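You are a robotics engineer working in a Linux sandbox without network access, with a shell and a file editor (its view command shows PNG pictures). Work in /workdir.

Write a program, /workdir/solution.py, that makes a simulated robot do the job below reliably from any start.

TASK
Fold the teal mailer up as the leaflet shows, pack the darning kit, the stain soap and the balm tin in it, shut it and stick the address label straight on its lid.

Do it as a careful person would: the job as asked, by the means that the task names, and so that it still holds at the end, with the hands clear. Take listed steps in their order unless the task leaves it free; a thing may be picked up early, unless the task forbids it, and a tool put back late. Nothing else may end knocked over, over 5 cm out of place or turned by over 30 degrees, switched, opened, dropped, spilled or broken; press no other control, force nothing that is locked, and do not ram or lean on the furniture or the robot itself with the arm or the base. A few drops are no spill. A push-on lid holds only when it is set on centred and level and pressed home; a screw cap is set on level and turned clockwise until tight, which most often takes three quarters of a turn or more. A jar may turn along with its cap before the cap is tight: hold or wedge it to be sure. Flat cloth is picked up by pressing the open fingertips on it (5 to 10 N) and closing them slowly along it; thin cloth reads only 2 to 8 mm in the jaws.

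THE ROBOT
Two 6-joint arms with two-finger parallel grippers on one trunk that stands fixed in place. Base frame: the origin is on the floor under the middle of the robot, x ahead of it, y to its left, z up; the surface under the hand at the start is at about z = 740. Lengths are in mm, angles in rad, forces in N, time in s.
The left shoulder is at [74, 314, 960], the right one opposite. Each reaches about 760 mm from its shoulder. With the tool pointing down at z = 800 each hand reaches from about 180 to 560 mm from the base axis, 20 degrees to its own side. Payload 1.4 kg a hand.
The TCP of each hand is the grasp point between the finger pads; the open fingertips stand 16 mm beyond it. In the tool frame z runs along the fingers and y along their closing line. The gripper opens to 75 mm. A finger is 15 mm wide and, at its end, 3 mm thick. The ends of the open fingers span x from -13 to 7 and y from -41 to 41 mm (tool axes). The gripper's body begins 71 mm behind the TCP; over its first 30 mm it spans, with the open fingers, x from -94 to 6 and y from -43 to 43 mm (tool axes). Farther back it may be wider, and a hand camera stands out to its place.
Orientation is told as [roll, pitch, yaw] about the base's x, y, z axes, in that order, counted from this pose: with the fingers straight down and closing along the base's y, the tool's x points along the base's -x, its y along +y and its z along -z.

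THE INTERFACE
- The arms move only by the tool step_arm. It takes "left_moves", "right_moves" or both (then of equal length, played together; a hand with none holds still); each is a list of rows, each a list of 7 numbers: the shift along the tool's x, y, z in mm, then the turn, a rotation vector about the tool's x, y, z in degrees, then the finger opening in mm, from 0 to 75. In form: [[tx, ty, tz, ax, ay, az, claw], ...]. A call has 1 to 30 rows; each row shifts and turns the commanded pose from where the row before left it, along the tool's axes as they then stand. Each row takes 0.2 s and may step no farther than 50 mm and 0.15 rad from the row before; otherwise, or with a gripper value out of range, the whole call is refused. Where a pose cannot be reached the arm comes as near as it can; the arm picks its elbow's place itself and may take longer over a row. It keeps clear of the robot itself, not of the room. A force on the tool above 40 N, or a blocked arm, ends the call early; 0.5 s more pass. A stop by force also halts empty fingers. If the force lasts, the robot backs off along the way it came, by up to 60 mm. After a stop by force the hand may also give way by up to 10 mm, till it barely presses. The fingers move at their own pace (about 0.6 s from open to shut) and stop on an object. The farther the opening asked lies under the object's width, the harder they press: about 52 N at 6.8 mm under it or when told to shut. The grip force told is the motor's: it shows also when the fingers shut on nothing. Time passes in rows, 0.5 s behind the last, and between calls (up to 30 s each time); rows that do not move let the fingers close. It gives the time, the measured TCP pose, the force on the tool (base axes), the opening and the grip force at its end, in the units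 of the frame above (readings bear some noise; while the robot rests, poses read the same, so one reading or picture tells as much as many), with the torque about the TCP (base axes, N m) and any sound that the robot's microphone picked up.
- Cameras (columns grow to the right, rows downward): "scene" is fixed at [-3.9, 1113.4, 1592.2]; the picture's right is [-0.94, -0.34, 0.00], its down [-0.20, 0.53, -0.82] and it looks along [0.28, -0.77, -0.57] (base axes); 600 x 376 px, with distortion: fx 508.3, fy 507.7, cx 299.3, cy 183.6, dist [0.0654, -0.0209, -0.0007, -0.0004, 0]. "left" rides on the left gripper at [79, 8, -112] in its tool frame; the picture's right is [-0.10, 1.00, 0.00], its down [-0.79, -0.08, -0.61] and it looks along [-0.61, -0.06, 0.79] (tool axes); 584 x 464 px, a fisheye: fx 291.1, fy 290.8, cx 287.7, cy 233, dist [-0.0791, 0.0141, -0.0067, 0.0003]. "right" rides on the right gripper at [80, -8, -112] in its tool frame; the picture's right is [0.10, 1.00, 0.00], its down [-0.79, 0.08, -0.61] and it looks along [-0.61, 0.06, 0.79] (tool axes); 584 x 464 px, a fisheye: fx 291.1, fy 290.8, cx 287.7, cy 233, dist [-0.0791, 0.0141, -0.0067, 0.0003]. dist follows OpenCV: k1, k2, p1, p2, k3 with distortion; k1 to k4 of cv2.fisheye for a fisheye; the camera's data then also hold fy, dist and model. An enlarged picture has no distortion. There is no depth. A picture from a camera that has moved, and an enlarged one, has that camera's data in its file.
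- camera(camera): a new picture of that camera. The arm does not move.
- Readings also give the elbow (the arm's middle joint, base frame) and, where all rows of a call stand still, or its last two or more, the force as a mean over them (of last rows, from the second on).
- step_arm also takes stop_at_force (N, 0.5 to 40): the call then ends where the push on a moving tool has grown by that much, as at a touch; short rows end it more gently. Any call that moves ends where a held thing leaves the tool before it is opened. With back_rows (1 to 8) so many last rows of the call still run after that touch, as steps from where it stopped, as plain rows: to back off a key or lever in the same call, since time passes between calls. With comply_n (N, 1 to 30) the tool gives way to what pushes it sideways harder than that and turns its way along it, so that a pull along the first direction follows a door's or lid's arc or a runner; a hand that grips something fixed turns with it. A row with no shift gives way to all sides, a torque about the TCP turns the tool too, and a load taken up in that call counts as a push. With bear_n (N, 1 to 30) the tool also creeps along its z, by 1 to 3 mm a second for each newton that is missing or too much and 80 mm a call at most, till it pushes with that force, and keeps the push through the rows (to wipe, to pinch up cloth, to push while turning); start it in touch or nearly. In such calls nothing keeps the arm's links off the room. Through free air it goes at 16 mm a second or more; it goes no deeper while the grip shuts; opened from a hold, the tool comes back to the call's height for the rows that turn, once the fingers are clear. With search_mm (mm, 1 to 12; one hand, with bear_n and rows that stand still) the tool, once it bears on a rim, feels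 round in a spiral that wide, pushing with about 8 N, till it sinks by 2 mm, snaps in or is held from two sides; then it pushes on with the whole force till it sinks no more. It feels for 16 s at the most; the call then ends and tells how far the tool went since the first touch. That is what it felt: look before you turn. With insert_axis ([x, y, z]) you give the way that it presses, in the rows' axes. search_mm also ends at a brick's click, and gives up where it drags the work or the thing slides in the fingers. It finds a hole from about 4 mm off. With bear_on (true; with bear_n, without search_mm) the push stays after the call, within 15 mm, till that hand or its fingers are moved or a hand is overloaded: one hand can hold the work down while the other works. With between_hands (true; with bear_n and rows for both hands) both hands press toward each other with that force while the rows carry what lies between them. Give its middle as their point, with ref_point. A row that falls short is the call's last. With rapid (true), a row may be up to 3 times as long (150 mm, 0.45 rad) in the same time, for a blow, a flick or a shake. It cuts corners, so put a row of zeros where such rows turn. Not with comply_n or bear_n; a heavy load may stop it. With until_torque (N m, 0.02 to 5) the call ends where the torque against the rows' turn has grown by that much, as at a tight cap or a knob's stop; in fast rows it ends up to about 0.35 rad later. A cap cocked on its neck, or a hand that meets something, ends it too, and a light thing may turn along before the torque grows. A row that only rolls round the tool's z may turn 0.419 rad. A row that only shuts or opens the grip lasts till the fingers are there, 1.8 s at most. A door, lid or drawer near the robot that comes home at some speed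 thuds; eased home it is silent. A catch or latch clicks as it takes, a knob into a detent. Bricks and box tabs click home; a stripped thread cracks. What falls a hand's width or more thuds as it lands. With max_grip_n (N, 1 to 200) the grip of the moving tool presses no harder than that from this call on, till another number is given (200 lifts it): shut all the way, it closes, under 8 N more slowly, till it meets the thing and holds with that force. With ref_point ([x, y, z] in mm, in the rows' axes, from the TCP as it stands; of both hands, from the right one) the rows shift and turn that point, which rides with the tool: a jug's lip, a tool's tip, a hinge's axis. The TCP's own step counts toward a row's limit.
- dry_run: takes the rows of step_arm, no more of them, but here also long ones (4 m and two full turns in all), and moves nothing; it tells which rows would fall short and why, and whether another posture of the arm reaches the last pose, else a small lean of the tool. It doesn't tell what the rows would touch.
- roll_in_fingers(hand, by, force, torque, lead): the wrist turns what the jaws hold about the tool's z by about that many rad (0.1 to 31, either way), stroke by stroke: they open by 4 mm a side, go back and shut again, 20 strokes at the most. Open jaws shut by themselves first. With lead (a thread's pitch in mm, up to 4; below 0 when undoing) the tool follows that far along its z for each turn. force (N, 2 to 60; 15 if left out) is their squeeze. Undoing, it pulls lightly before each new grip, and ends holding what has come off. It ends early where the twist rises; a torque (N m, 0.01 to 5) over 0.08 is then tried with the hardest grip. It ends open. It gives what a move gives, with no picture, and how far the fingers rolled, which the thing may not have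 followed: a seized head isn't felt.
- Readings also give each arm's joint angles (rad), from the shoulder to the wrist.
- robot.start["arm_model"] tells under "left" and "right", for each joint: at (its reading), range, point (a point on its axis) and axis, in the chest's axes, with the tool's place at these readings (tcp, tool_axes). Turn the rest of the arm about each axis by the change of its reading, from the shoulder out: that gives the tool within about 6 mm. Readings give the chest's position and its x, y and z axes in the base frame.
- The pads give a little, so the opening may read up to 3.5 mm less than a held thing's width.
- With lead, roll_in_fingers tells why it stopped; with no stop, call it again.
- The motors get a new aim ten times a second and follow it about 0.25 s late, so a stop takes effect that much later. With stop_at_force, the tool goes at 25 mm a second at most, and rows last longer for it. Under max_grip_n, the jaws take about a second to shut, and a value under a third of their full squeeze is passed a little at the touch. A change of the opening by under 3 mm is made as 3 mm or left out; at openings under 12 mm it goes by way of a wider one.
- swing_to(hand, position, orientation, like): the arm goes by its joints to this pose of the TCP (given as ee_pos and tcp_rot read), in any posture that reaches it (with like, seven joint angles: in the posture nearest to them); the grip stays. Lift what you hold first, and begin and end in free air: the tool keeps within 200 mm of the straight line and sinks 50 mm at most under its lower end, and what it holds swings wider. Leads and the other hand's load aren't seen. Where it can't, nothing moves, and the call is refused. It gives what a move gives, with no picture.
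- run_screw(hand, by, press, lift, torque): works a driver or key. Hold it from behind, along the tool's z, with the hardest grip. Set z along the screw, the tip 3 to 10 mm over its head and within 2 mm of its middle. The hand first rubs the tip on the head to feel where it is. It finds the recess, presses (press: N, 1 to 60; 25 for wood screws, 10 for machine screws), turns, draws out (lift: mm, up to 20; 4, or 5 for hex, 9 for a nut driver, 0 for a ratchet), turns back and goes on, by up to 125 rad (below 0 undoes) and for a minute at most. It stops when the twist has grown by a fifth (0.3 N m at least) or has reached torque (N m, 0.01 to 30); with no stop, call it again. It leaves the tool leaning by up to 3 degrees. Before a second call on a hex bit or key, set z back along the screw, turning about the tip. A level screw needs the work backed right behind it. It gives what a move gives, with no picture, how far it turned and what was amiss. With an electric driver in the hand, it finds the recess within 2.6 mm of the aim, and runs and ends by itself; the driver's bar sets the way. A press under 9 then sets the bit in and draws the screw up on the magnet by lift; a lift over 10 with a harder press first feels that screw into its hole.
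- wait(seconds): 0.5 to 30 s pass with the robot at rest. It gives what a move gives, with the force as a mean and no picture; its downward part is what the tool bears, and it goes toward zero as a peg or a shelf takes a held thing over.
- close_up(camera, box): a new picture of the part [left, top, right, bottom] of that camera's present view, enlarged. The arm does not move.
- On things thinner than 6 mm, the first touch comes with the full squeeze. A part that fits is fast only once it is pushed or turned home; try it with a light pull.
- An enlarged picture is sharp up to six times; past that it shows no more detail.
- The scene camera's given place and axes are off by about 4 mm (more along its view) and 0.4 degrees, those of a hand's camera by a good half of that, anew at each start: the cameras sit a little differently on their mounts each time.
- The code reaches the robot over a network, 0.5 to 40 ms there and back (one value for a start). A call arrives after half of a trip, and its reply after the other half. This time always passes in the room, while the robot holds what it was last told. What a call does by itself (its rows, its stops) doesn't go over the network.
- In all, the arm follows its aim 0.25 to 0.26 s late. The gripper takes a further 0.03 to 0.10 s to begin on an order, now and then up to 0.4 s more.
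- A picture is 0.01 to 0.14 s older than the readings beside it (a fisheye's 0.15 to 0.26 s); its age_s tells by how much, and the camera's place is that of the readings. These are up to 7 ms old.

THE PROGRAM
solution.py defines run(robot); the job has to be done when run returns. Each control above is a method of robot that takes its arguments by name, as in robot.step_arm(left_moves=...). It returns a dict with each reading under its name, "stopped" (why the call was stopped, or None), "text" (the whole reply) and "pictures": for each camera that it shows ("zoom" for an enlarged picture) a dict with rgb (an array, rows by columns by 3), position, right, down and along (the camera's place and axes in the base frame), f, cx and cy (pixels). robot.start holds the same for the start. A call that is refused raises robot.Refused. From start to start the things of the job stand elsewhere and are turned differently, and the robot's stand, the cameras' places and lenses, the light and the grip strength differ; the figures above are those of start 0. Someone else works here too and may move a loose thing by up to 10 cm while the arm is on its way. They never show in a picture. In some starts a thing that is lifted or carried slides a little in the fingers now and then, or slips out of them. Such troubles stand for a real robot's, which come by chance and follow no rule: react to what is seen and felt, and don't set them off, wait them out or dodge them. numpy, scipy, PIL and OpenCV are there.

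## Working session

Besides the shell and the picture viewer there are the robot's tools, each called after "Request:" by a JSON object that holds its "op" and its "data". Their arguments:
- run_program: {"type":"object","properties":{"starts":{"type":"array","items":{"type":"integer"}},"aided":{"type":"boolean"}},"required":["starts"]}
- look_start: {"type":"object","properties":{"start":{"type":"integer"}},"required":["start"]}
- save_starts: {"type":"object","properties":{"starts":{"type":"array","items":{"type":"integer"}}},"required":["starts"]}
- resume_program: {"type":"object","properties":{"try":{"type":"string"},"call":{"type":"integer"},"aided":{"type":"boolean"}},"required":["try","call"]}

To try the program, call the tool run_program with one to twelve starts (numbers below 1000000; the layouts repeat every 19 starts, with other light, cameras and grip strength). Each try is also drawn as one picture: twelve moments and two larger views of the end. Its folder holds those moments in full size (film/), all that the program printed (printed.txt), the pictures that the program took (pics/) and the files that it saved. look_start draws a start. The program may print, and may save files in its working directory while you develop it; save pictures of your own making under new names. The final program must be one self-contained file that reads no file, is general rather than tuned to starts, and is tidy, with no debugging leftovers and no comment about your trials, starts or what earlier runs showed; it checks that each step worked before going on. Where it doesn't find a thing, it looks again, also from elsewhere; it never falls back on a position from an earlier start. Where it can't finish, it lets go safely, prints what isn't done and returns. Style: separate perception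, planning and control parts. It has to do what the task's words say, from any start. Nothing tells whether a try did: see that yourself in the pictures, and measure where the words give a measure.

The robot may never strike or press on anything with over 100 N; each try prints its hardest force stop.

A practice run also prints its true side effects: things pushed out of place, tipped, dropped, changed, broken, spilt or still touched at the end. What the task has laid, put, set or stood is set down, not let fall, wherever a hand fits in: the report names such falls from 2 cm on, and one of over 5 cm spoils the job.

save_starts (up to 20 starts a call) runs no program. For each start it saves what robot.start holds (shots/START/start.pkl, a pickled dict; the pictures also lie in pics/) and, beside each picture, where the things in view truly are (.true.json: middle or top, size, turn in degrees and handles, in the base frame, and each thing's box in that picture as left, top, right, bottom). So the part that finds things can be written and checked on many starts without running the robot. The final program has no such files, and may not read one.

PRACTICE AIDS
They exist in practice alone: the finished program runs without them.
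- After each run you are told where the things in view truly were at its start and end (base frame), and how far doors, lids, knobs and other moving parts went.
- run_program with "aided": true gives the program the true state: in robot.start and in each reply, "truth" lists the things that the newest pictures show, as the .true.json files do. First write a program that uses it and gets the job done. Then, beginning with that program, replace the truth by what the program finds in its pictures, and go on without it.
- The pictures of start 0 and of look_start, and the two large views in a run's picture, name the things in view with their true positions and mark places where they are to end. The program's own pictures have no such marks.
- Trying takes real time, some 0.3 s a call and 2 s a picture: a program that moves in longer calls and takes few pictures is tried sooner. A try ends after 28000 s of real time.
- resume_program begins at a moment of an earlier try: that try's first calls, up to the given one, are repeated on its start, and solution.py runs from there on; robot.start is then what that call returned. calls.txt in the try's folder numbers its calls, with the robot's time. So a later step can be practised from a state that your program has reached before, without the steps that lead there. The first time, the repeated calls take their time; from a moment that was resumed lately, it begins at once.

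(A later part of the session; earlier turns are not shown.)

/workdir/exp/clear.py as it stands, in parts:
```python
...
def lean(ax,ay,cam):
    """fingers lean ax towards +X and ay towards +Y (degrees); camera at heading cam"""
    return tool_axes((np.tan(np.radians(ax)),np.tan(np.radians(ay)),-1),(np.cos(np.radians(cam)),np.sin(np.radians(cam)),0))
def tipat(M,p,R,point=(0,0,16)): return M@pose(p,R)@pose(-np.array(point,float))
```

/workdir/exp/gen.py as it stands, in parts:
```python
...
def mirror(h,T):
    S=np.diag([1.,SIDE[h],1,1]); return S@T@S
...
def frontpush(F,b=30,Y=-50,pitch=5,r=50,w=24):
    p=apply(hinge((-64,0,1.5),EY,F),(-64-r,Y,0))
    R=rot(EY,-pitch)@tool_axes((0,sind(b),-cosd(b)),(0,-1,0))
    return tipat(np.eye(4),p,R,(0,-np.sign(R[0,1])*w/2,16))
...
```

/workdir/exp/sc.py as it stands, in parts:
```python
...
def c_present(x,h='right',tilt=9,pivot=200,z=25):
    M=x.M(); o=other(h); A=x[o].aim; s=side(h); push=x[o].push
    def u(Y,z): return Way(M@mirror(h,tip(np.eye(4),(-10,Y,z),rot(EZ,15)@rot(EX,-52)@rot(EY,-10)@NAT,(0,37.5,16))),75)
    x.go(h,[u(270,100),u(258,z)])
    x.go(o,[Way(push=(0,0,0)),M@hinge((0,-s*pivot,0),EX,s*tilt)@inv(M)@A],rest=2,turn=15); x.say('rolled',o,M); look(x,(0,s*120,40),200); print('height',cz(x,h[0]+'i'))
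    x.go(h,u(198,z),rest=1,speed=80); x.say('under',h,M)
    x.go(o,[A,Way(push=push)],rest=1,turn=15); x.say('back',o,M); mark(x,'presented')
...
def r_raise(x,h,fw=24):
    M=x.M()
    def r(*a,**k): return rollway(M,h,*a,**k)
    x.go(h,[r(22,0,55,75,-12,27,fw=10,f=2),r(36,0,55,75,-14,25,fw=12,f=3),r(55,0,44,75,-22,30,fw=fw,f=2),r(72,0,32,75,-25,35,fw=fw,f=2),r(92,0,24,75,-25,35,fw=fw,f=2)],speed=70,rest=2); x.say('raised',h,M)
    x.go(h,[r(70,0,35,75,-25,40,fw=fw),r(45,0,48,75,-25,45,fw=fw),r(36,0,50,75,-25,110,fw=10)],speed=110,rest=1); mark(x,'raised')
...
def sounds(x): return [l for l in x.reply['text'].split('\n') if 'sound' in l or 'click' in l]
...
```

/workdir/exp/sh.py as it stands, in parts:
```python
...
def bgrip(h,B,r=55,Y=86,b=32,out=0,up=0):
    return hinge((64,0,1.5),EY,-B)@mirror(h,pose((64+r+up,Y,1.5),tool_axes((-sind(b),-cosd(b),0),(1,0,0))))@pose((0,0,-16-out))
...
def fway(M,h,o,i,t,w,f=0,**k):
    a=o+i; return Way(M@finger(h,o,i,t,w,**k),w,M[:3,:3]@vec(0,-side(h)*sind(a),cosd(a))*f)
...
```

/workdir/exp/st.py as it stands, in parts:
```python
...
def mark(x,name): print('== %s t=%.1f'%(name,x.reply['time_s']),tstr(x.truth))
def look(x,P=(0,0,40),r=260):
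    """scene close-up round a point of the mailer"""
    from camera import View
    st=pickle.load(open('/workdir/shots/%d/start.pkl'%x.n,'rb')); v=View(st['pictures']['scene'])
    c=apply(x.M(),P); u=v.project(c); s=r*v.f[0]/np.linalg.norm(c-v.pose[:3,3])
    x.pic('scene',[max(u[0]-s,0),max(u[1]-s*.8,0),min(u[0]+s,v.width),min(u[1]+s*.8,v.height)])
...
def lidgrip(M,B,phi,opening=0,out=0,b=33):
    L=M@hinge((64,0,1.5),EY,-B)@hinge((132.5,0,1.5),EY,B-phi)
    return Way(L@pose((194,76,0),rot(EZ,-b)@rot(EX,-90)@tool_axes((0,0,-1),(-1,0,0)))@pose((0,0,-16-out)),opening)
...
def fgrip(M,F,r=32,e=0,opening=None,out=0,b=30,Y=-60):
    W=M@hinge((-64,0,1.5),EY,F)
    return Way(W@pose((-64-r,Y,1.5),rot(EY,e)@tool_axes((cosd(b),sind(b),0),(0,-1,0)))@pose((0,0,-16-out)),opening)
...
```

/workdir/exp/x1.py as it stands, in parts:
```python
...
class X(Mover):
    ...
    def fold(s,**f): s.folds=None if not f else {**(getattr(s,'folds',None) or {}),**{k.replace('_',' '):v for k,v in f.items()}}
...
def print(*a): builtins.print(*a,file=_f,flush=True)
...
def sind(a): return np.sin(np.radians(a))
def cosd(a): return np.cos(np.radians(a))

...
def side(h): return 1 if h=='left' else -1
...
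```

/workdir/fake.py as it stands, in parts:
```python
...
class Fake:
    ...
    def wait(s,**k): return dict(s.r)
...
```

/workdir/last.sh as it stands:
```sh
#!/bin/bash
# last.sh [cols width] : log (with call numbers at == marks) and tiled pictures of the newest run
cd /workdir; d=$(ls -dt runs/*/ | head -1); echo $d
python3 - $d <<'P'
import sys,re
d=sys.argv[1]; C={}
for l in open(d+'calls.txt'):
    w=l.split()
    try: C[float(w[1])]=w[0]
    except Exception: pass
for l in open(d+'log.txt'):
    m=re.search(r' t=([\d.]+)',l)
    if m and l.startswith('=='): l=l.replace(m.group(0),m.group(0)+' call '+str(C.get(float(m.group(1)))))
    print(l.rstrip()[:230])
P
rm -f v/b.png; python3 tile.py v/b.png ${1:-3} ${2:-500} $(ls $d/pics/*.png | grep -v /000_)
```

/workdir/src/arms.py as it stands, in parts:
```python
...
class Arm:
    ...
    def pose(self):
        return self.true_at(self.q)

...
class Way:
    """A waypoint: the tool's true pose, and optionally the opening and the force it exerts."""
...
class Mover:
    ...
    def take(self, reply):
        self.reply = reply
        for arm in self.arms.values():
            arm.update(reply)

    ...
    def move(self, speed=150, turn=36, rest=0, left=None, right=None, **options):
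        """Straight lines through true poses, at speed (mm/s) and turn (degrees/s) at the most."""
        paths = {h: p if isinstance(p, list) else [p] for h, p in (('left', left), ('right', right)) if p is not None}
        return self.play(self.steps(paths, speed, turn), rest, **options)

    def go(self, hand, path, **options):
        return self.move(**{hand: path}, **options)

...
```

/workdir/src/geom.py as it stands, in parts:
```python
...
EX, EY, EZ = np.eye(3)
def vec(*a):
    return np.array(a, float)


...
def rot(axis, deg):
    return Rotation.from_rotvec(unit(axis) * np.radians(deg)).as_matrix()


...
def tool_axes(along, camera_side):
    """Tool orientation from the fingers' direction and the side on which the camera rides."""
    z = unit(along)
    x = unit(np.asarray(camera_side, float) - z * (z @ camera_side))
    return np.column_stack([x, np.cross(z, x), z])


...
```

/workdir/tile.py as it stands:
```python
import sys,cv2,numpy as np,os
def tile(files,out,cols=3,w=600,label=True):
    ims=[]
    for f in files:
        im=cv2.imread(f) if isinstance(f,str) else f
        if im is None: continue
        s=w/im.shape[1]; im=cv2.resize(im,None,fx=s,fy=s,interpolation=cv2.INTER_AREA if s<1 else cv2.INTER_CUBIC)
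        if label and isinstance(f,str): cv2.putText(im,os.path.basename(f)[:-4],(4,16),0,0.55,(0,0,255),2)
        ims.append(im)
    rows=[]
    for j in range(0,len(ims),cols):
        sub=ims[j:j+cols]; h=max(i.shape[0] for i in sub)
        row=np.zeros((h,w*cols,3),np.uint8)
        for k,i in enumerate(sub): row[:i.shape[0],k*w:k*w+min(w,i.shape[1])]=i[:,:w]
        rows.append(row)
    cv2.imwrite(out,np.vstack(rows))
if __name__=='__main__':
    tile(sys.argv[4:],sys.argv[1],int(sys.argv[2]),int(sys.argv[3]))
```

```bash
cd /workdir && cat >> exp/sh.py <<'E'
def h_roll(x,h,yaw=0,X=-20):
    look(x,(0,side(h)*80,60),200); M=x.M()
    def r(o,i,t,w,f=0,**k): return fway(M,h,o,i,t,w,f,**{'X':X,**k})
    for P in ([r(34,0,42,0,r=95,fw=15),r(36,0,42,0,r=42,fw=15)],[r(55,0,36,0,2,r=42,fw=20),r(75,0,25,0,2,r=44),r(92,0,15,0,2)],[r(90,30,12,0,4,r=48),r(90,65,8,0,4,r=48)],[r(90,75,0,70,4,r=48,off=2,yaw=yaw)],[r(90,100,-3,66,4,r=48,off=1,yaw=yaw)],[r(90,130,-3,50,3,r=48,off=0,yaw=yaw)],[r(90,155,-2,30,2,r=48,off=0)],[r(90,180,0,12,r=48,off=0)],[Way(opening=0)]):
        x.go(h,P,speed=70,rest=2); x.say('roll',h,M); print('   ',sounds(x)) if sounds(x) else 0
    look(x,(0,side(h)*80,60),160); mark(x,'pinched')
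    x.go(h,Way(push=(0,0,-15)),rest=2); x.say('down',h,M); print('   ',sounds(x))
    x.go(h,[Way(push=(0,0,0)),Way(opening=40)],rest=3); look(x,(0,side(h)*80,60),160); mark(x,'open')
E
cat > solution.py <<'E'
import sys; sys.path.insert(0,'/workdir/exp')
from sh import *
def run(robot):
    x=X(robot)
    if FAKE:
        x.goal=G=pose((405,54,740),rot(EZ,9)); x.move(left=tip(G,(80,200,150),tool_axes((0.2,-1,-.8),(-1,0,0))),right=tip(G,(0,-200,150),lean(10,30,180))); x.go('left',Way(G@bgrip('left',88),0))
    x.pic('scene',[200,150,400,330]); M=x.M(); x.fold(back=90,front=80,right_front_ear=90,right_back_ear=80)
    x.go('left',M@bgrip('left',92))
    c_present(x,'right',pivot=159); r_raise(x,'right'); h_roll(x,'right')
E
python3 fake.py | grep -v "^\[[^{]*{'left finger/left back ear': -[0-9.]*, 'left finger/left wing': -[0-9.]*}"
```

```text
[('c_present', 52)] {'left finger/left back ear': -4.0, 'left finger/left wing': -3.0, 'right finger feeder': 1.0}
[('c_present', 53)] {'left finger/left back ear': -4.0, 'left finger/left wing': -3.0, 'right finger feeder': 1.0}
[('h_roll', 46)] {'left finger/left back ear': -4.0, 'left finger/left wing': -3.0, 'right finger/right front ear': -1.0}
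[('h_roll', 46)] {'left finger/left back ear': -4.0, 'left finger/left wing': -3.0, 'right finger/right front ear': -1.0}
[('h_roll', 46)] {'left finger/left back ear': -4.0, 'left finger/left wing': -3.0, 'right finger/right front ear': -2.0}
[('h_roll', 48)] {'left finger/left back ear': -4.0, 'left finger/left wing': -3.0, 'right finger/right front ear': -2.0}
ok 25 calls 40 s
```

```bash
cd /workdir && sed -i "s/c_present(x,'right',pivot=159)/c_present(x,'right',tilt=11,pivot=159,z=33)/" solution.py && python3 fake.py | grep -E "feeder|ok|FAIL"
```

```text
[('c_present', 52)] {'left finger/left back ear': -4.0, 'left finger/left wing': -3.0, 'right finger feeder': 2.0}
[('c_present', 53)] {'left finger/left back ear': -4.0, 'left finger/left wing': -3.0, 'right finger feeder': 2.0}
ok 25 calls 40 s
```

Request:
{"op": "resume_program", "data": {"try": "052_start9", "call": 62, "aided": true}}

```text
start 9: the program ran to its end; ended at 235 s after 23 calls; force stops 0; side effects: care parcel back is still touched; care parcel left back ear is still touched; care parcel right inner is still touched; picture: runs/053_start9/film.png
truly, at the start (base frame, mm): teal mailer middle [436.0, 37.0, 741.0], turned -104.0 degrees; darning kit middle [434.0, 381.0, 748.0], turned -53.0 degrees; teal mailer inside top [440.0, 36.0, 743.0], turned -104.0 degrees; stain soap middle [655.0, 276.0, 748.0], turned -172.0 degrees; balm tin middle [629.0, 367.0, 748.0], turned 85.0 degrees; address label middle [432.0, -355.0, 815.0], turned -90.0 degrees; teal mailer left front ear middle [373.0, 185.0, 741.0], turned to -0.0 degrees (shut 90.0, open 0.0); label feeder middle [470.0, -354.0, 777.0], turned -90.0 degrees; teal mailer left wall top middle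 [478.0, 207.0, 741.0], turned to 0.0 degrees (shut 90.0, open 0.0); teal mailer left inner wall middle [486.0, 243.0, 741.0], turned to 0.0 degrees (shut 90.0, open 0.0); teal mailer left outer wall middle [469.0, 171.0, 741.0], turned to 0.0 degrees (shut 90.0, open 0.0); teal mailer front wall middle [341.0, 60.0, 741.0], turned to 0.0 degrees (shut 90.0, open 0.0); teal mailer right inner wall middle [385.0, -168.0, 741.0], turned to 0.0 degrees (shut 90.0, open 0.0); teal mailer left back ear middle [560.0, 139.0, 741.0], turned to 0.0 degrees (shut 90.0, open 0.0); teal mailer right wall top middle [394.0, -133.0, 741.0], turned to 0.0 degrees (shut 90.0, open 0.0); teal mailer right front ear middle [311.0, -65.0, 741.0], turned to -0.0 degrees (shut 90.0, open 0.0)
truly, at the end (base frame, mm): teal mailer middle [404.0, 52.0, 742.0], turned -81.0 degrees; darning kit middle [434.0, 381.0, 748.0], turned -53.0 degrees; teal mailer inside top [408.0, 52.0, 743.0], turned -81.0 degrees; stain soap middle [655.0, 276.0, 748.0], turned -172.0 degrees; balm tin middle [629.0, 367.0, 748.0], turned 85.0 degrees; address label middle [432.0, -355.0, 815.0], turned -90.0 degrees; teal mailer right front ear middle [382.0, -54.0, 778.0], turned to 89.3 degrees (shut 90.0, open 0.0); teal mailer right inner wall middle [418.0, -32.0, 783.0], turned to 97.1 degrees (shut 90.0, open 0.0); teal mailer right outer wall middle [421.0, -51.0, 776.0], turned to 88.7 degrees (shut 90.0, open 0.0); teal mailer right wall top middle [421.0, -49.0, 811.0], turned to 59.0 degrees (shut 90.0, open 0.0); teal mailer left back ear middle [446.0, 189.0, 774.0], turned to -0.1 degrees (shut 90.0, open 0.0); teal mailer right back ear middle [455.0, -41.0, 774.0], turned to 89.5 degrees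 (shut 90.0, open 0.0); teal mailer left lid wing middle [446.0, 178.0, 873.0], turned to 0.8 degrees (shut 90.0, open 0.0); teal mailer left outer wall middle [381.0, 187.0, 742.0], turned to 0.6 degrees (shut 90.0, open 0.0); teal mailer front wall middle [337.0, 40.0, 775.0], turned to 82.8 degrees (shut 90.0, open 0.0); teal mailer back wall middle [467.0, 62.0, 776.0], turned to 90.5 degrees (shut 90.0, open 0.0)
truly, parts that move: teal mailer left front ear turns from 90 (shut) to 0 (open) degrees: -0 at the start, -1.1 to -0 on the way, -1.1 at the end; teal mailer left wall top turns from 90 (shut) to 0 (open) degrees: 0 at the start, 0 to 4.9 on the way, 1.2 at the end; teal mailer left inner wall turns from 90 (shut) to 0 (open) degrees: 0 at the start, 0 to 3.2 on the way, 1.3 at the end; teal mailer left outer wall turns from 90 (shut) to 0 (open) degrees: 0 at the start, 0 to 2.1 on the way, 0.6 at the end; teal mailer front wall turns from 90 (shut) to 0 (open) degrees: 0 at the start, 0 to 88.9 on the way, 82.8 at the end; teal mailer right inner wall turns from 90 (shut) to 0 (open) degrees: 0 at the start, 0 to 113.4 on the way, 97.1 at the end; teal mailer left back ear turns from 90 (shut) to 0 (open) degrees: 0 at the start, -0.2 to 0.5 on the way, -0.1 at the end; teal mailer right wall top turns from 90 (shut) to 0 (open) degrees: 0 at the start, 0 to 75 on the way, 59 at the end
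```

```bash
cd /workdir && ./last.sh 3 500
```

```text
runs/053_start9/
rolled tip [62.6 98.6 70.2] err [1.5 0.3 1.1] F [-0.5  0.2  2.7] w2.4 | [406.0, 55.0, 770.0] 9 t10 B=91.7 li=3.2 lo=2.1 lt=4.9 lw=-0.3 ri=0.5 rt=0.6
height 66.5
under tip [  -5.  -175.5   60.5] err [-0.9  0.2 -2.1] F [ 0.8 -0.3 -0.4] w75.0 | [406.0, 55.0, 770.0] 9 t10 B=91.7 lo=2.1 lt=4.9 lw=-0.3 rbe=78.1 rfe=90.5 ri=0.5 rt=0.6
back tip [59.9 87.4 55.5] err [-1.   1.5 -1.3] F [-0.   1.  14.5] w2.4 | [404.0, 51.0, 745.0] 10 t2 B=90.1 lo=2 lt=1.2 lw=-0.3 rbe=78.7 rfe=90.5 ri=8.4 ro=12.2 rt=9.4
== presented t=201.1 call 69 [404.0, 51.0, 745.0] 10 t2 B=90.1 lo=2 lt=1.2 lw=-0.3 rbe=78.7 rfe=90.5 ri=8.4 ro=12.2 rt=9.4
raised tip [-31.2 -63.9 126.8] err [0.  4.2 1.1] F [-1.7 -1.8 -0.7] w75.0 | [403.0, 52.0, 745.0] 9 t2 B=89.8 lo=1.9 lt=1.2 lw=0.8 rfe=90.5 ri=4.7 ro=87.3 rt=5.5 rw=1.3
== raised t=208.0 call 72 [403.0, 52.0, 745.0] 9 t2 B=89.9 lfe=-1.1 li=1.3 lo=1.9 lt=1.2 lw=0.8 ri=1.4 rt=1.3
roll tip [ -18.5 -199.4   70.2] err [1.4 0.9 3.5] F [ 0.2 -0.5  1.4] w0.0 | [404.0, 52.0, 745.0] 9 t2 B=90 lo=1.9 lt=1.2 lw=0.8 rfe=90.5 ri=1.4 ro=39.6 rt=1.3
roll tip [-21.4 -96.2 123.9] err [-1.5  6.6  1.2] F [-2.2 -1.9 -0.9] w0.0 | [404.0, 52.0, 745.0] 9 t2 B=90.1 lo=1.8 lt=1.2 lw=0.8 rfe=90.5 ri=3.6 ro=90.3 rt=4.4 rw=1.3
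roll tip [-22.1 -58.3  96.3] err [-1.9 -0.7 -3.4] F [-1.8 -3.1  1.6] w0.0 | [403.0, 52.0, 745.0] 9 t2 B=90.1 F=80.1 lbe=0.4 lo=1.8 lw=0.8 rbe=90 rfe=92.9 ri=13.5 ro=90.4 rt=52.7
roll tip [-22.3 -77.3  88.3] err [-2.1 10.3 -2.5] F [-0.2  0.4  1.9] w70.0 | [403.0, 52.0, 744.0] 9 t2 B=90.2 lbe=0.5 lo=1.7 lw=0.8 rbe=89.6 rfe=94.2 ri=12.4 ro=89.7 rt=65.9 rw=1.3
roll tip [-23.2 -82.3  68. ] err [-3.   0.4 -1.7] F [-0.5  0.   3.3] w67.0 | [403.0, 52.0, 741.0] 9 t0 B=90.4 F=80.9 lo=0.7 lw=0.8 rbe=89.4 rfe=90.5 ri=24.9 ro=86.8 rt=75
roll tip [-21.9 -89.6  45.6] err [-1.8 -5.3  1.6] F [0.8 1.  3.5] w49.6 | [403.0, 52.0, 742.0] 9 t0 B=90.4 F=81.2 lo=0.7 lw=0.8 rbe=89.5 rfe=91.2 ri=63.1 ro=88.9 rt=68.4
roll tip [-19.2 -94.9  34.1] err [ 0.7 -5.   5.4] F [-0.5  0.8  4. ] w28.6 | [403.0, 52.0, 742.0] 9 t0 B=90.4 F=82 lo=0.7 lw=0.8 rbe=89.5 rfe=90.1 ri=88.8 ro=89.2 rt=67.1
   STOP stopped in row 3 (right hand): the held thing left the tool; the commanded pose is now the measured one []
roll tip [ -18.  -101.2   32.4] err [ 3.5  0.  10.2] F [-0.4 -0.5 -0.4] w10.4 | [404.0, 51.0, 742.0] 9 t0 B=90 F=82.7 lo=0.7 lw=0.8 rbe=89.6 rfe=90.1 ri=111.2 ro=90 rt=67.1
roll tip [ -17.9 -101.    32.5] err [ 3.6  0.2 10.3] F [-0.7 -0.8  0.8] w8.5 | [404.0, 52.0, 742.0] 9 t0 B=90.5 F=83.1 lo=0.6 lw=0.8 rbe=89.9 rfe=90 ri=113.2 ro=90.3 rt=66.8
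== pinched t=225.8 call 82 [404.0, 52.0, 742.0] 9 t0 B=90.5 F=83.1 lo=0.6 lw=0.8 rbe=89.9 rfe=90 ri=113.2 ro=90.3 rt=66.8
down tip [ -20.  -101.5   30.4] err [ 1.6 -0.3  8.2] F [ 1.   0.3 15. ] w8.4 | [404.0, 52.0, 742.0] 9 t0 B=90.5 F=83.2 lo=0.6 lw=0.8 rbe=89.9 rfe=89.9 ri=113.4 ro=90.3 rt=66.6
    []
== open t=235.3 call 85 [404.0, 52.0, 742.0] 9 t0 B=90.5 F=82.8 lo=0.6 lw=0.8 rbe=89.5 rfe=89.3 ri=97.1 ro=88.7 rt=59
```

```bash
cd /workdir
sed -n 79,84p runs/053_start9/calls.txt; cat > solution.py <<'E'
import sys; sys.path.insert(0,'/workdir/exp')
from sh import *
def run(robot):
    x=X(robot); h='right'
    if FAKE:
        x.goal=G=pose((405,54,740),rot(EZ,9)); x.move(left=tip(G,(80,200,150),tool_axes((0.2,-1,-.8),(-1,0,0))),right=tip(G,(0,-200,150),lean(10,30,180))); x.go('left',Way(G@bgrip('left',88),0))
    x.pic('scene',[200,150,400,330]); M=x.M()
    def p(z,t,w,f=0,X=-20,Y=99.5): return Way(M@mirror(h,tipat(np.eye(4),(X,Y,z),rot(EX,-t)@rot(EY,-25)@NAT)),w,(0,0,-f))
    x.go(h,p(32,0,16),rest=2); x.say('loose',h,M)
    x.go(h,p(32,0,0),rest=8,max_grip_n=10); x.say('light',h,M); print(x.reply['right_grasp_force'])
    for f in (12,22,30):
        x.go(h,p(30,0,0,f),rest=2); x.say('down %d'%f,h,M); print('   ',sounds(x))
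    print(x.reply['text'])
    x.go(h,[Way(push=(0,0,0)),p(36,0,30)],rest=2,max_grip_n=200); x.say('open',h,M); mark(x,'a')
    x.go(h,p(36,22,30,Y=92),rest=2); x.say('lean',h,M)
    x.go(h,p(36,22,0,8,Y=92),rest=3); x.say('shear',h,M); print('   ',sounds(x))
    for t in (14,7,0,-6):
        x.go(h,p(34,t,0,15,Y=99.5-t/3),rest=2); x.say('turn %d'%t,h,M); print('   ',sounds(x))
    x.go(h,[Way(push=(0,0,0)),p(36,0,40)],rest=2); x.say('open',h,M); mark(x,'b')
E
python3 fake.py | tail -3
```

```text
79 222.2 s step_arm
80 223.8 s step_arm
81 225.8 s step_arm
82 225.8 s close_up
83 227.5 s step_arm
84 235.3 s step_arm
ok 16 calls 28 s
```

Request:
{"op": "resume_program", "data": {"try": "053_start9", "call": 81, "aided": true}}

```text
start 9: the program ran to its end; ended at 250 s after 14 calls; force stops 0; side effects: care parcel back is still touched; care parcel left back ear is still touched; care parcel right inner is still touched; picture: runs/054_start9/film.png
truly, at the start (base frame, mm): teal mailer middle [436.0, 37.0, 741.0], turned -104.0 degrees; darning kit middle [434.0, 381.0, 748.0], turned -53.0 degrees; teal mailer inside top [440.0, 36.0, 743.0], turned -104.0 degrees; stain soap middle [655.0, 276.0, 748.0], turned -172.0 degrees; balm tin middle [629.0, 367.0, 748.0], turned 85.0 degrees; address label middle [432.0, -355.0, 815.0], turned -90.0 degrees; teal mailer left front ear middle [373.0, 185.0, 741.0], turned to -0.0 degrees (shut 90.0, open 0.0); label feeder middle [470.0, -354.0, 777.0], turned -90.0 degrees; teal mailer left wall top middle [478.0, 207.0, 741.0], turned to 0.0 degrees (shut 90.0, open 0.0); teal mailer left inner wall middle [486.0, 243.0, 741.0], turned to 0.0 degrees (shut 90.0, open 0.0); teal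 mailer left outer wall middle [469.0, 171.0, 741.0], turned to 0.0 degrees (shut 90.0, open 0.0); teal mailer front wall middle [341.0, 60.0, 741.0], turned to 0.0 degrees (shut 90.0, open 0.0); teal mailer right inner wall middle [385.0, -168.0, 741.0], turned to 0.0 degrees (shut 90.0, open 0.0); teal mailer left back ear middle [560.0, 139.0, 741.0], turned to 0.0 degrees (shut 90.0, open 0.0); teal mailer right wall top middle [394.0, -133.0, 741.0], turned to 0.0 degrees (shut 90.0, open 0.0); teal mailer right front ear middle [311.0, -65.0, 741.0], turned to -0.0 degrees (shut 90.0, open 0.0)
truly, at the end (base frame, mm): teal mailer middle [405.0, 52.0, 742.0], turned -80.0 degrees; darning kit middle [434.0, 381.0, 748.0], turned -53.0 degrees; teal mailer inside top [409.0, 53.0, 744.0], turned -80.0 degrees; stain soap middle [655.0, 276.0, 748.0], turned -172.0 degrees; balm tin middle [629.0, 367.0, 748.0], turned 85.0 degrees; address label middle [432.0, -355.0, 815.0], turned -90.0 degrees; teal mailer right front ear middle [383.0, -53.0, 779.0], turned to 89.1 degrees (shut 90.0, open 0.0); teal mailer right inner wall middle [418.0, -25.0, 790.0], turned to 88.4 degrees (shut 90.0, open 0.0); teal mailer right wall top middle [422.0, -50.0, 813.0], turned to 52.6 degrees (shut 90.0, open 0.0); teal mailer right outer wall middle [422.0, -51.0, 777.0], turned to 87.3 degrees (shut 90.0, open 0.0); teal mailer left back ear middle [446.0, 190.0, 774.0], turned to -0.2 degrees (shut 90.0, open 0.0); teal mailer right back ear middle [456.0, -41.0, 776.0], turned to 89.4 degrees (shut 90.0, open 0.0); teal mailer left lid wing middle [447.0, 179.0, 873.0], turned to 0.8 degrees (shut 90.0, open 0.0); teal mailer left outer wall middle [381.0, 188.0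, 742.0], turned to 0.6 degrees (shut 90.0, open 0.0); teal mailer front wall middle [337.0, 41.0, 776.0], turned to 82.7 degrees (shut 90.0, open 0.0); teal mailer back wall middle [468.0, 63.0, 776.0], turned to 90.4 degrees (shut 90.0, open 0.0)
truly, parts that move: teal mailer left front ear turns from 90 (shut) to 0 (open) degrees: -0 at the start, -1.1 to -0 on the way, -1.1 at the end; teal mailer left wall top turns from 90 (shut) to 0 (open) degrees: 0 at the start, 0 to 4.9 on the way, 1.2 at the end; teal mailer left inner wall turns from 90 (shut) to 0 (open) degrees: 0 at the start, 0 to 3.2 on the way, 1.3 at the end; teal mailer left outer wall turns from 90 (shut) to 0 (open) degrees: 0 at the start, 0 to 2.1 on the way, 0.6 at the end; teal mailer front wall turns from 90 (shut) to 0 (open) degrees: 0 at the start, 0 to 83.4 on the way, 82.7 at the end; teal mailer right inner wall turns from 90 (shut) to 0 (open) degrees: 0 at the start, 0 to 114.9 on the way, 88.4 at the end; teal mailer left back ear turns from 90 (shut) to 0 (open) degrees: 0 at the start, -1 to 0.5 on the way, -0.2 at the end; teal mailer right wall top turns from 90 (shut) to 0 (open) degrees: 0 at the start, 0 to 75 on the way, 52.6 at the end
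```

```bash
cd /workdir && ./last.sh 3 500
```

```text
runs/054_start9/
loose tip [-18.5 -99.1  35.5] err [1.5 0.3 3.5] F [ 0.1  0.4 -0.6] w16.4 | [404.0, 52.0, 742.0] 9 t0 B=90.6 F=82.7 lo=0.6 lw=0.8 rbe=89.6 rfe=89.5 ri=106.2 ro=89.4 rt=62.8
light tip [ -19.6 -101.    36.1] err [ 0.4 -1.6  4.1] F [1.5 1.  0.2] w9.0 | [403.0, 52.0, 742.0] 9 t0 B=90.8 F=83 lbe=0.3 lo=0.6 lw=0.8 rbe=89.8 rfe=89.8 ri=114.9 ro=90.2 rt=64.9
10.6
down 12 tip [ -21.9 -100.6   33.7] err [-1.8 -1.2  3.7] F [ 1.1  0.6 10. ] w9.0 | [403.0, 52.0, 742.0] 9 t0 B=90.6 F=83.1 lbe=0.3 lo=0.6 lw=0.8 rbe=89.8 rfe=89.8 ri=114.9 ro=90.2 rt=64.9
    []
down 22 tip [ -25.7 -102.2   23.5] err [-5.4 -2.7 -6.3] F [ 2.   1.7 14.1] w9.1 | [403.0, 52.0, 742.0] 9 t0 B=90.6 F=83.2 lo=0.6 lw=0.8 rbe=89.7 rfe=89.7 ri=113.5 ro=90.1 rt=66.4
    []
down 30 tip [ -33.5 -104.4    9. ] err [-12.7  -4.9 -20.7] F [ 4.7  3.7 13.3] w9.2 | [403.0, 52.0, 742.0] 9 t0 B=90.6 F=83.2 lbe=0.3 lo=0.6 lw=0.8 rbe=89.7 rfe=89.7 ri=112.6 ro=90.1 rt=67.4
    []
time_s: 235.1
left_ee_pos: [459.1, 163.7, 801.7]
left_tcp_rot: [0.166, 1.026, 1.889]
left_wrist_force: [0.5, 0.2, 0.5]
left_mean force: [0.05, -0.16, 0.15]
left_moment: [-0.14, -0.05, -0.01]
left_gripper_width: 2.4
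left_grasp_force: 51.7
left_joint angles: [-0.073, 0.878, 0.0, 1.888, 0.288, 0.538, 1.772]
left_elbow: [282.9, 315.9, 1129.0]
right_ee_pos: [380.2, -57.4, 765.0]
right_tcp_rot: [0.0, -0.358, 0.201]
right_wrist_force: [5.2, 3.9, 12.8]
right_mean force: [4.11, 4.39, 13.29]
right_moment: [-0.14, -0.14, -0.04]
right_gripper_width: 9.2
right_grasp_force: 11.3
right_joint angles: [0.668, 0.625, 0.0, 1.913, 0.281, 1.73, 0.442]
right_elbow: [197.1, -192.1, 1174.0]
right joints allow a turn about the tool's z of: [1.571, -2.618]
chest position: [0.0, -0.0, 959.9]
chest axes: [[1.0, 0.0, 0.0001], [0.0, 1.0, -0.0001], [-0.0001, 0.0001, 1.0]]
open tip [-20.8 -96.3  41. ] err [-0.8  2.8  5. ] F [ 0.6  0.7 -1.4] w29.8 | [403.0, 49.0, 742.0] 10 t0 B=90.1 F=82.6 lbe=-1 lo=0.5 lw=0.8 rbe=89.5 rfe=89.2 ri=94.2 ro=88.1 rt=54.2
== a t=238.2 call 88 [403.0, 49.0, 742.0] 10 t0 B=90.1 F=82.6 lbe=-1 lo=0.5 lw=0.8 rbe=89.5 rfe=89.2 ri=94.2 ro=88.1 rt=54.2
lean tip [-19.6 -95.1  41.4] err [ 0.5 -3.   5.4] F [0.7 0.1 0.3] w29.8 | [403.0, 49.0, 742.0] 10 t0 B=90.1 F=82.5 lbe=-1 lo=0.5 lw=0.8 rbe=89.5 rfe=89.2 ri=93.5 ro=87.9 rt=52.1
shear tip [-21.  -99.4  38.5] err [-1.1 -6.7  2.7] F [2.9 3.  9.5] w17.5 | [402.0, 50.0, 742.0] 9 t0 B=90.2 F=82.4 lo=0.5 lw=0.8 rbe=89.6 rfe=89.4 ri=110 ro=89.4 rt=57.6
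    []
turn 14 tip [ -22.1 -102.6   36. ] err [-2.3 -7.   2.1] F [ 0.2  2.8 14.1] w12.7 | [402.0, 50.0, 743.0] 9 t1 B=90.2 F=82.7 lbe=-0.3 lo=0.5 lw=0.8 rbe=89.6 rfe=89.6 ri=108.8 ro=89.7 rt=67.1
    []
turn 7 tip [ -22.7 -104.    35.2] err [-2.8 -6.3  1.2] F [-0.9  2.8 12.7] w9.4 | [402.0, 50.0, 743.0] 9 t1 B=90.2 F=83 lbe=-0.4 lo=0.5 lw=0.8 rbe=89.6 rfe=89.8 ri=109.9 ro=89.9 rt=70.1
    []
turn 0 tip [ -23.6 -102.7   35.2] err [-3.4 -3.4  1.3] F [-2.5 -2.  11.7] w8.5 | [402.0, 50.0, 743.0] 9 t1 B=90.2 F=83.3 lbe=-0.4 lo=0.5 lw=0.8 rbe=89.7 rfe=89.9 ri=109.6 ro=90 rt=70.4
    []
turn -6 tip [ -23.4 -101.5   35.3] err [-3.2 -0.6  1.4] F [-3.  -5.5 11.8] w9.0 | [402.0, 50.0, 741.0] 9 t0 B=90.3 F=83.4 lo=0.4 lw=0.8 rbe=89.9 rfe=90 ri=108.4 ro=90.4 rt=71.7
    []
open tip [-15.5 -93.5  44.6] err [4.1 5.6 8.4] F [ 2.8  2.9 -0.4] w39.6 | [405.0, 52.0, 742.0] 10 t0 B=90.4 F=82.7 lo=0.6 lw=0.8 rbe=89.4 rfe=89.1 ri=88.4 ro=87.3 rt=52.6
== b t=249.8 call 95 [405.0, 52.0, 742.0] 10 t0 B=90.4 F=82.7 lo=0.6 lw=0.8 rbe=89.4 rfe=89.1 ri=88.4 ro=87.3 rt=52.6
```

```bash
cd /workdir
cat >> exp/sh.py <<'E'
def d_roll(x,h,psi=42,X=-30):
    look(x,(0,side(h)*80,60),200); M=x.M()
    def r(o,i,t,w,f=0,**k): return fway(M,h,o,i,t,w,f,**{'X':X,'yaw':-psi,**k})
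    for P in ([r(34,0,42,0,r=95,fw=15,yaw=0,X=-20),r(36,0,42,0,r=42,fw=15,yaw=0,X=-20),r(55,0,36,0,2,r=42,fw=20,yaw=0,X=-24),r(75,0,25,0,2,r=44,yaw=-20),r(92,0,15,0,2),r(90,30,12,0,4,r=46),r(90,62,8,0,4,r=44,off=5)],
              [r(90,72,3,75,4,r=40,off=4)],[r(90,100,2,75,4,r=40),r(90,115,2,72,4,r=40)],[r(90,122,2,51,3,r=40)],[r(90,150,0,42,3,r=42)],[r(90,165,0,27,2,r=44,yaw=-20,X=X+4,off=2)],[r(90,180,0,12,r=44,off=0,yaw=0,X=X+6)],[Way(opening=0)]):
        x.go(h,P,speed=70,rest=2); x.say('roll',h,M); print('   ',sounds(x)) if sounds(x) else 0
    look(x,(0,side(h)*80,60),160); mark(x,'pinched')
    x.go(h,Way(push=(0,0,-15)),rest=2); x.say('down',h,M); print('   ',sounds(x))
    x.go(h,[Way(push=(0,0,0)),Way(opening=40)],rest=3); look(x,(0,side(h)*80,60),160); mark(x,'open')
E
cat > solution.py <<'E'
import sys; sys.path.insert(0,'/workdir/exp')
from sh import *
def run(robot):
    x=X(robot); h='right'
    if FAKE:
        x.goal=G=pose((405,54,740),rot(EZ,9)); x.move(left=tip(G,(80,200,150),tool_axes((0.2,-1,-.8),(-1,0,0))),right=tip(G,(0,-200,150),lean(10,30,180))); x.go('left',Way(G@bgrip('left',88),0))
    x.pic('scene',[200,150,400,330]); x.fold(back=90,front=80,right_front_ear=90,right_back_ear=90)
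    d_roll(x,h)
E
python3 fake.py | sed "s/'left finger\/left [a-z ]*': -[0-9.]*,* *//g"
```

```text
[('d_roll', 55)] {}
[('d_roll', 55)] {}
[('d_roll', 55)] {}
[('d_roll', 55)] {}
[('d_roll', 55)] {'right finger/front': -3.0, 'right finger/right front ear': -5.0}
[('d_roll', 55)] {'right finger/right front ear': -5.0}
[('d_roll', 55)] {'right finger/right front ear': -4.0}
[('d_roll', 55)] {'right finger/right front ear': -2.0}
[('d_roll', 57)] {'right finger/right front ear': -2.0}
[('d_roll', 58)] {}
ok 16 calls 26 s
```

Request:
{"op": "resume_program", "data": {"try": "053_start9", "call": 72, "aided": true}}

```text
start 9: the program ran to its end; ended at 234 s after 14 calls; force stops 0; side effects: care parcel front is still touched; care parcel right front ear is still touched; care parcel back is still touched; care parcel left back ear is still touched; care parcel right side is still touched; care parcel right inner is still touched; picture: runs/055_start9/film.png
truly, at the start (base frame, mm): teal mailer middle [436.0, 37.0, 741.0], turned -104.0 degrees; darning kit middle [434.0, 381.0, 748.0], turned -53.0 degrees; teal mailer inside top [440.0, 36.0, 743.0], turned -104.0 degrees; stain soap middle [655.0, 276.0, 748.0], turned -172.0 degrees; balm tin middle [629.0, 367.0, 748.0], turned 85.0 degrees; address label middle [432.0, -355.0, 815.0], turned -90.0 degrees; teal mailer left front ear middle [373.0, 185.0, 741.0], turned to -0.0 degrees (shut 90.0, open 0.0); label feeder middle [470.0, -354.0, 777.0], turned -90.0 degrees; teal mailer left wall top middle [478.0, 207.0, 741.0], turned to 0.0 degrees (shut 90.0, open 0.0); teal mailer left inner wall middle [486.0, 243.0, 741.0], turned to 0.0 degrees (shut 90.0, open 0.0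); teal mailer left outer wall middle [469.0, 171.0, 741.0], turned to 0.0 degrees (shut 90.0, open 0.0); teal mailer front wall middle [341.0, 60.0, 741.0], turned to 0.0 degrees (shut 90.0, open 0.0); teal mailer right inner wall middle [385.0, -168.0, 741.0], turned to 0.0 degrees (shut 90.0, open 0.0); teal mailer left back ear middle [560.0, 139.0, 741.0], turned to 0.0 degrees (shut 90.0, open 0.0); teal mailer right wall top middle [394.0, -133.0, 741.0], turned to 0.0 degrees (shut 90.0, open 0.0); teal mailer right front ear middle [311.0, -65.0, 741.0], turned to -0.0 degrees (shut 90.0, open 0.0)
truly, at the end (base frame, mm): teal mailer middle [437.0, 51.0, 741.0], turned -66.0 degrees; darning kit middle [434.0, 381.0, 748.0], turned -53.0 degrees; teal mailer inside top [441.0, 52.0, 743.0], turned -66.0 degrees; stain soap middle [655.0, 276.0, 748.0], turned -172.0 degrees; balm tin middle [629.0, 367.0, 748.0], turned 85.0 degrees; address label middle [432.0, -355.0, 815.0], turned -90.0 degrees; teal mailer left back ear middle [450.0, 197.0, 774.0], turned to -17.3 degrees (shut 90.0, open 0.0); teal mailer right front ear middle [441.0, -58.0, 779.0], turned to 89.0 degrees (shut 90.0, open 0.0); teal mailer left lid wing middle [446.0, 184.0, 873.0], turned to 0.2 degrees (shut 90.0, open 0.0); teal mailer right inner wall middle [467.0, -15.0, 795.0], turned to 68.4 degrees (shut 90.0, open 0.0); teal mailer right wall top middle [480.0, -43.0, 812.0], turned to 57.1 degrees (shut 90.0, open 0.0); teal mailer right outer wall middle [481.0, -45.0, 776.0], turned to 87.6 degrees (shut 90.0, open 0.0); teal mailer front wall middle [373.0, 22.0, 775.0], turned to 78.9 degrees (shut 90.0, open 0.0); teal mailer left outer wall middle [380.0, 176.0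, 742.0], turned to 0.0 degrees (shut 90.0, open 0.0); teal mailer back wall middle [495.0, 77.0, 776.0], turned to 90.7 degrees (shut 90.0, open 0.0); teal mailer right back ear middle [510.0, -26.0, 774.0], turned to 89.5 degrees (shut 90.0, open 0.0)
truly, parts that move: teal mailer left front ear turns from 90 (shut) to 0 (open) degrees: -0 at the start, -1.1 to -0 on the way, -1.1 at the end; teal mailer left wall top turns from 90 (shut) to 0 (open) degrees: 0 at the start, 0 to 4.9 on the way, 1.2 at the end; teal mailer left inner wall turns from 90 (shut) to 0 (open) degrees: 0 at the start, 0 to 3.2 on the way, 1.3 at the end; teal mailer left outer wall turns from 90 (shut) to 0 (open) degrees: 0 at the start, 0 to 2.1 on the way, 0 at the end; teal mailer front wall turns from 90 (shut) to 0 (open) degrees: 0 at the start, 0 to 83.4 on the way, 78.9 at the end; teal mailer right inner wall turns from 90 (shut) to 0 (open) degrees: 0 at the start, 0 to 79.4 on the way, 68.4 at the end; teal mailer left back ear turns from 90 (shut) to 0 (open) degrees: 0 at the start, -18.9 to 0.4 on the way, -17.3 at the end; teal mailer right wall top turns from 90 (shut) to 0 (open) degrees: 0 at the start, 0 to 73.2 on the way, 57.1 at the end
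```

```bash
cd /workdir && ./last.sh 3 500
```

```text
runs/055_start9/
roll tip [-30.8 -60.9  98.7] err [-0.8  2.5 -3.2] F [-0.5 -2.2  1.4] w0.0 | [403.0, 52.0, 745.0] 9 t2 B=90.1 F=80.1 lbe=0.4 lo=1.8 lw=0.8 rbe=90 rfe=92.6 ri=13.6 ro=90.4 rt=50.3
roll tip [-50.6 -78.5  87. ] err [ 4.4 11.3 -4.2] F [2.5 1.2 1.9] w75.0 | [403.0, 52.0, 744.0] 9 t2 B=90.1 F=80.3 lbe=0.4 lo=1.6 lw=0.8 rbe=89.6 rfe=94.5 ri=11.8 ro=90 rt=65.1
roll tip [-51.  -85.3  62.6] err [3.  0.3 3.1] F [0.4 0.7 3.7] w72.1 | [403.0, 52.0, 741.0] 9 t0 B=90.4 F=80.9 lo=0.7 lw=0.8 rbe=89.4 rfe=90.3 ri=30.8 ro=86.6 rt=73.2
roll tip [-50.1 -86.6  58.1] err [-2.8 -6.7  3.2] F [-2.3 -0.9  4.6] w51.6 | [403.0, 51.0, 741.0] 9 t0 B=90.5 F=82.9 lo=0.6 lw=0.8 rbe=89.3 rfe=88.6 ri=43.4 ro=84.8 rt=72.2
roll tip [-52.4 -90.7  55.5] err [-8.1 -3.5 18.3] F [-4.5  1.  10.9] w42.2 | [404.0, 51.0, 741.0] 10 t0 B=90.5 F=83.3 lo=0.6 lw=0.8 rbe=89.3 rfe=88.7 ri=54.1 ro=85.3 rt=68.7
roll tip [ -36.5 -102.2   50.9] err [-5.7 -7.5 22.1] F [-4.4  1.8 15.1] w28.2 | [419.0, 50.0, 741.0] 16 t0 B=90.8 F=83.4 lbe=-8.2 lo=0.3 lw=-2.3 rbe=89.4 rfe=88.9 ri=69.1 ro=86.4 rt=64.1
roll tip [  -0.5 -112.    52.4] err [ 22.4 -10.5  26.3] F [-1.8 -2.5 11.6] w22.1 | [440.0, 50.0, 741.0] 26 t0 B=90.4 F=82 lbe=-18.9 rbe=89.4 rfe=88.9 ri=79.3 ro=87 rt=57.5
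roll tip [  -0.5 -112.    52.4] err [ 22.4 -10.5  26.3] F [-2.1 -2.9 11.4] w22.1 | [440.0, 50.0, 741.0] 26 t0 B=90.4 F=81.9 lbe=-18.9 rbe=89.4 rfe=88.9 ri=79.3 ro=87 rt=57.5
== pinched t=224.7 call 83 [440.0, 50.0, 741.0] 26 t0 B=90.4 F=81.9 lbe=-18.9 rbe=89.4 rfe=88.9 ri=79.3 ro=87 rt=57.5
down tip [  -2.7 -112.4   49.3] err [ 20.3 -10.8  23.3] F [-4.6 -4.3 25.2] w22.1 | [440.0, 50.0, 741.0] 26 t0 B=90.5 F=81.9 lbe=-18.9 rbe=89.4 rfe=88.9 ri=79.4 ro=87.1 rt=57.5
    []
== open t=233.9 call 86 [437.0, 51.0, 741.0] 24 t0 B=90.7 F=78.9 lbe=-17.3 rbe=89.5 rfe=89 ri=68.4 ro=87.6 rt=57.1
```

```bash
cd /workdir
cat > solution.py <<'E'
import sys; sys.path.insert(0,'/workdir/exp')
from sh import *
def run(robot):
    x=X(robot); h='right'
    if FAKE:
        x.goal=G=pose((423,5,740),rot(EZ,37)); x.move(left=tip(G,(80,250,150),tool_axes((0,-1,-.8),(-1,0,0))),right=fgrip(G,80,110,opening=0)); x.go('left',lidgrip(G,72,72))
    x.pic('scene',[200,150,400,330]); M=x.M(); x.fold(back=72,front=88)
    def w(F,f,r=50,w=24,d=0): return Way(M@frontpush(F,30,-55,5,r,w),w,M[:3,:3]@(vec(sind(F+d),0,cosd(F+d))*f+vec(0,0,-3)*(f>0)))
    x.go('right',[w(88,5,38,12),w(95,7,46,14),w(110,8),w(125,8,54),w(138,9,56)],speed=70,rest=2); x.say('front','right',M); x.fold()
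    for F,f in ((141,13),(146,18),(151,23),(156,28)):
        x.go('right',w(F,f,56,d=15),speed=70,rest=3); x.say('front %d'%f,'right',M)
    look(x,(0,0,60)); x.take(x.robot.wait(seconds=12)); x.say('held','right',M)
    x.go('right',[w(140,8,56),w(125,4),w(100,2),w(80,0),w(72,0,110)],speed=100,rest=2); x.fold(); look(x,(0,0,60)); mark(x,'front done')
E
python3 fake.py
```

```text
[] {'left finger/lid': -3.0, 'left finger/tuck': -1.0, 'left finger/left wing': -3.0, 'right finger/front': -1.0}
ok 11 calls 20 s
```

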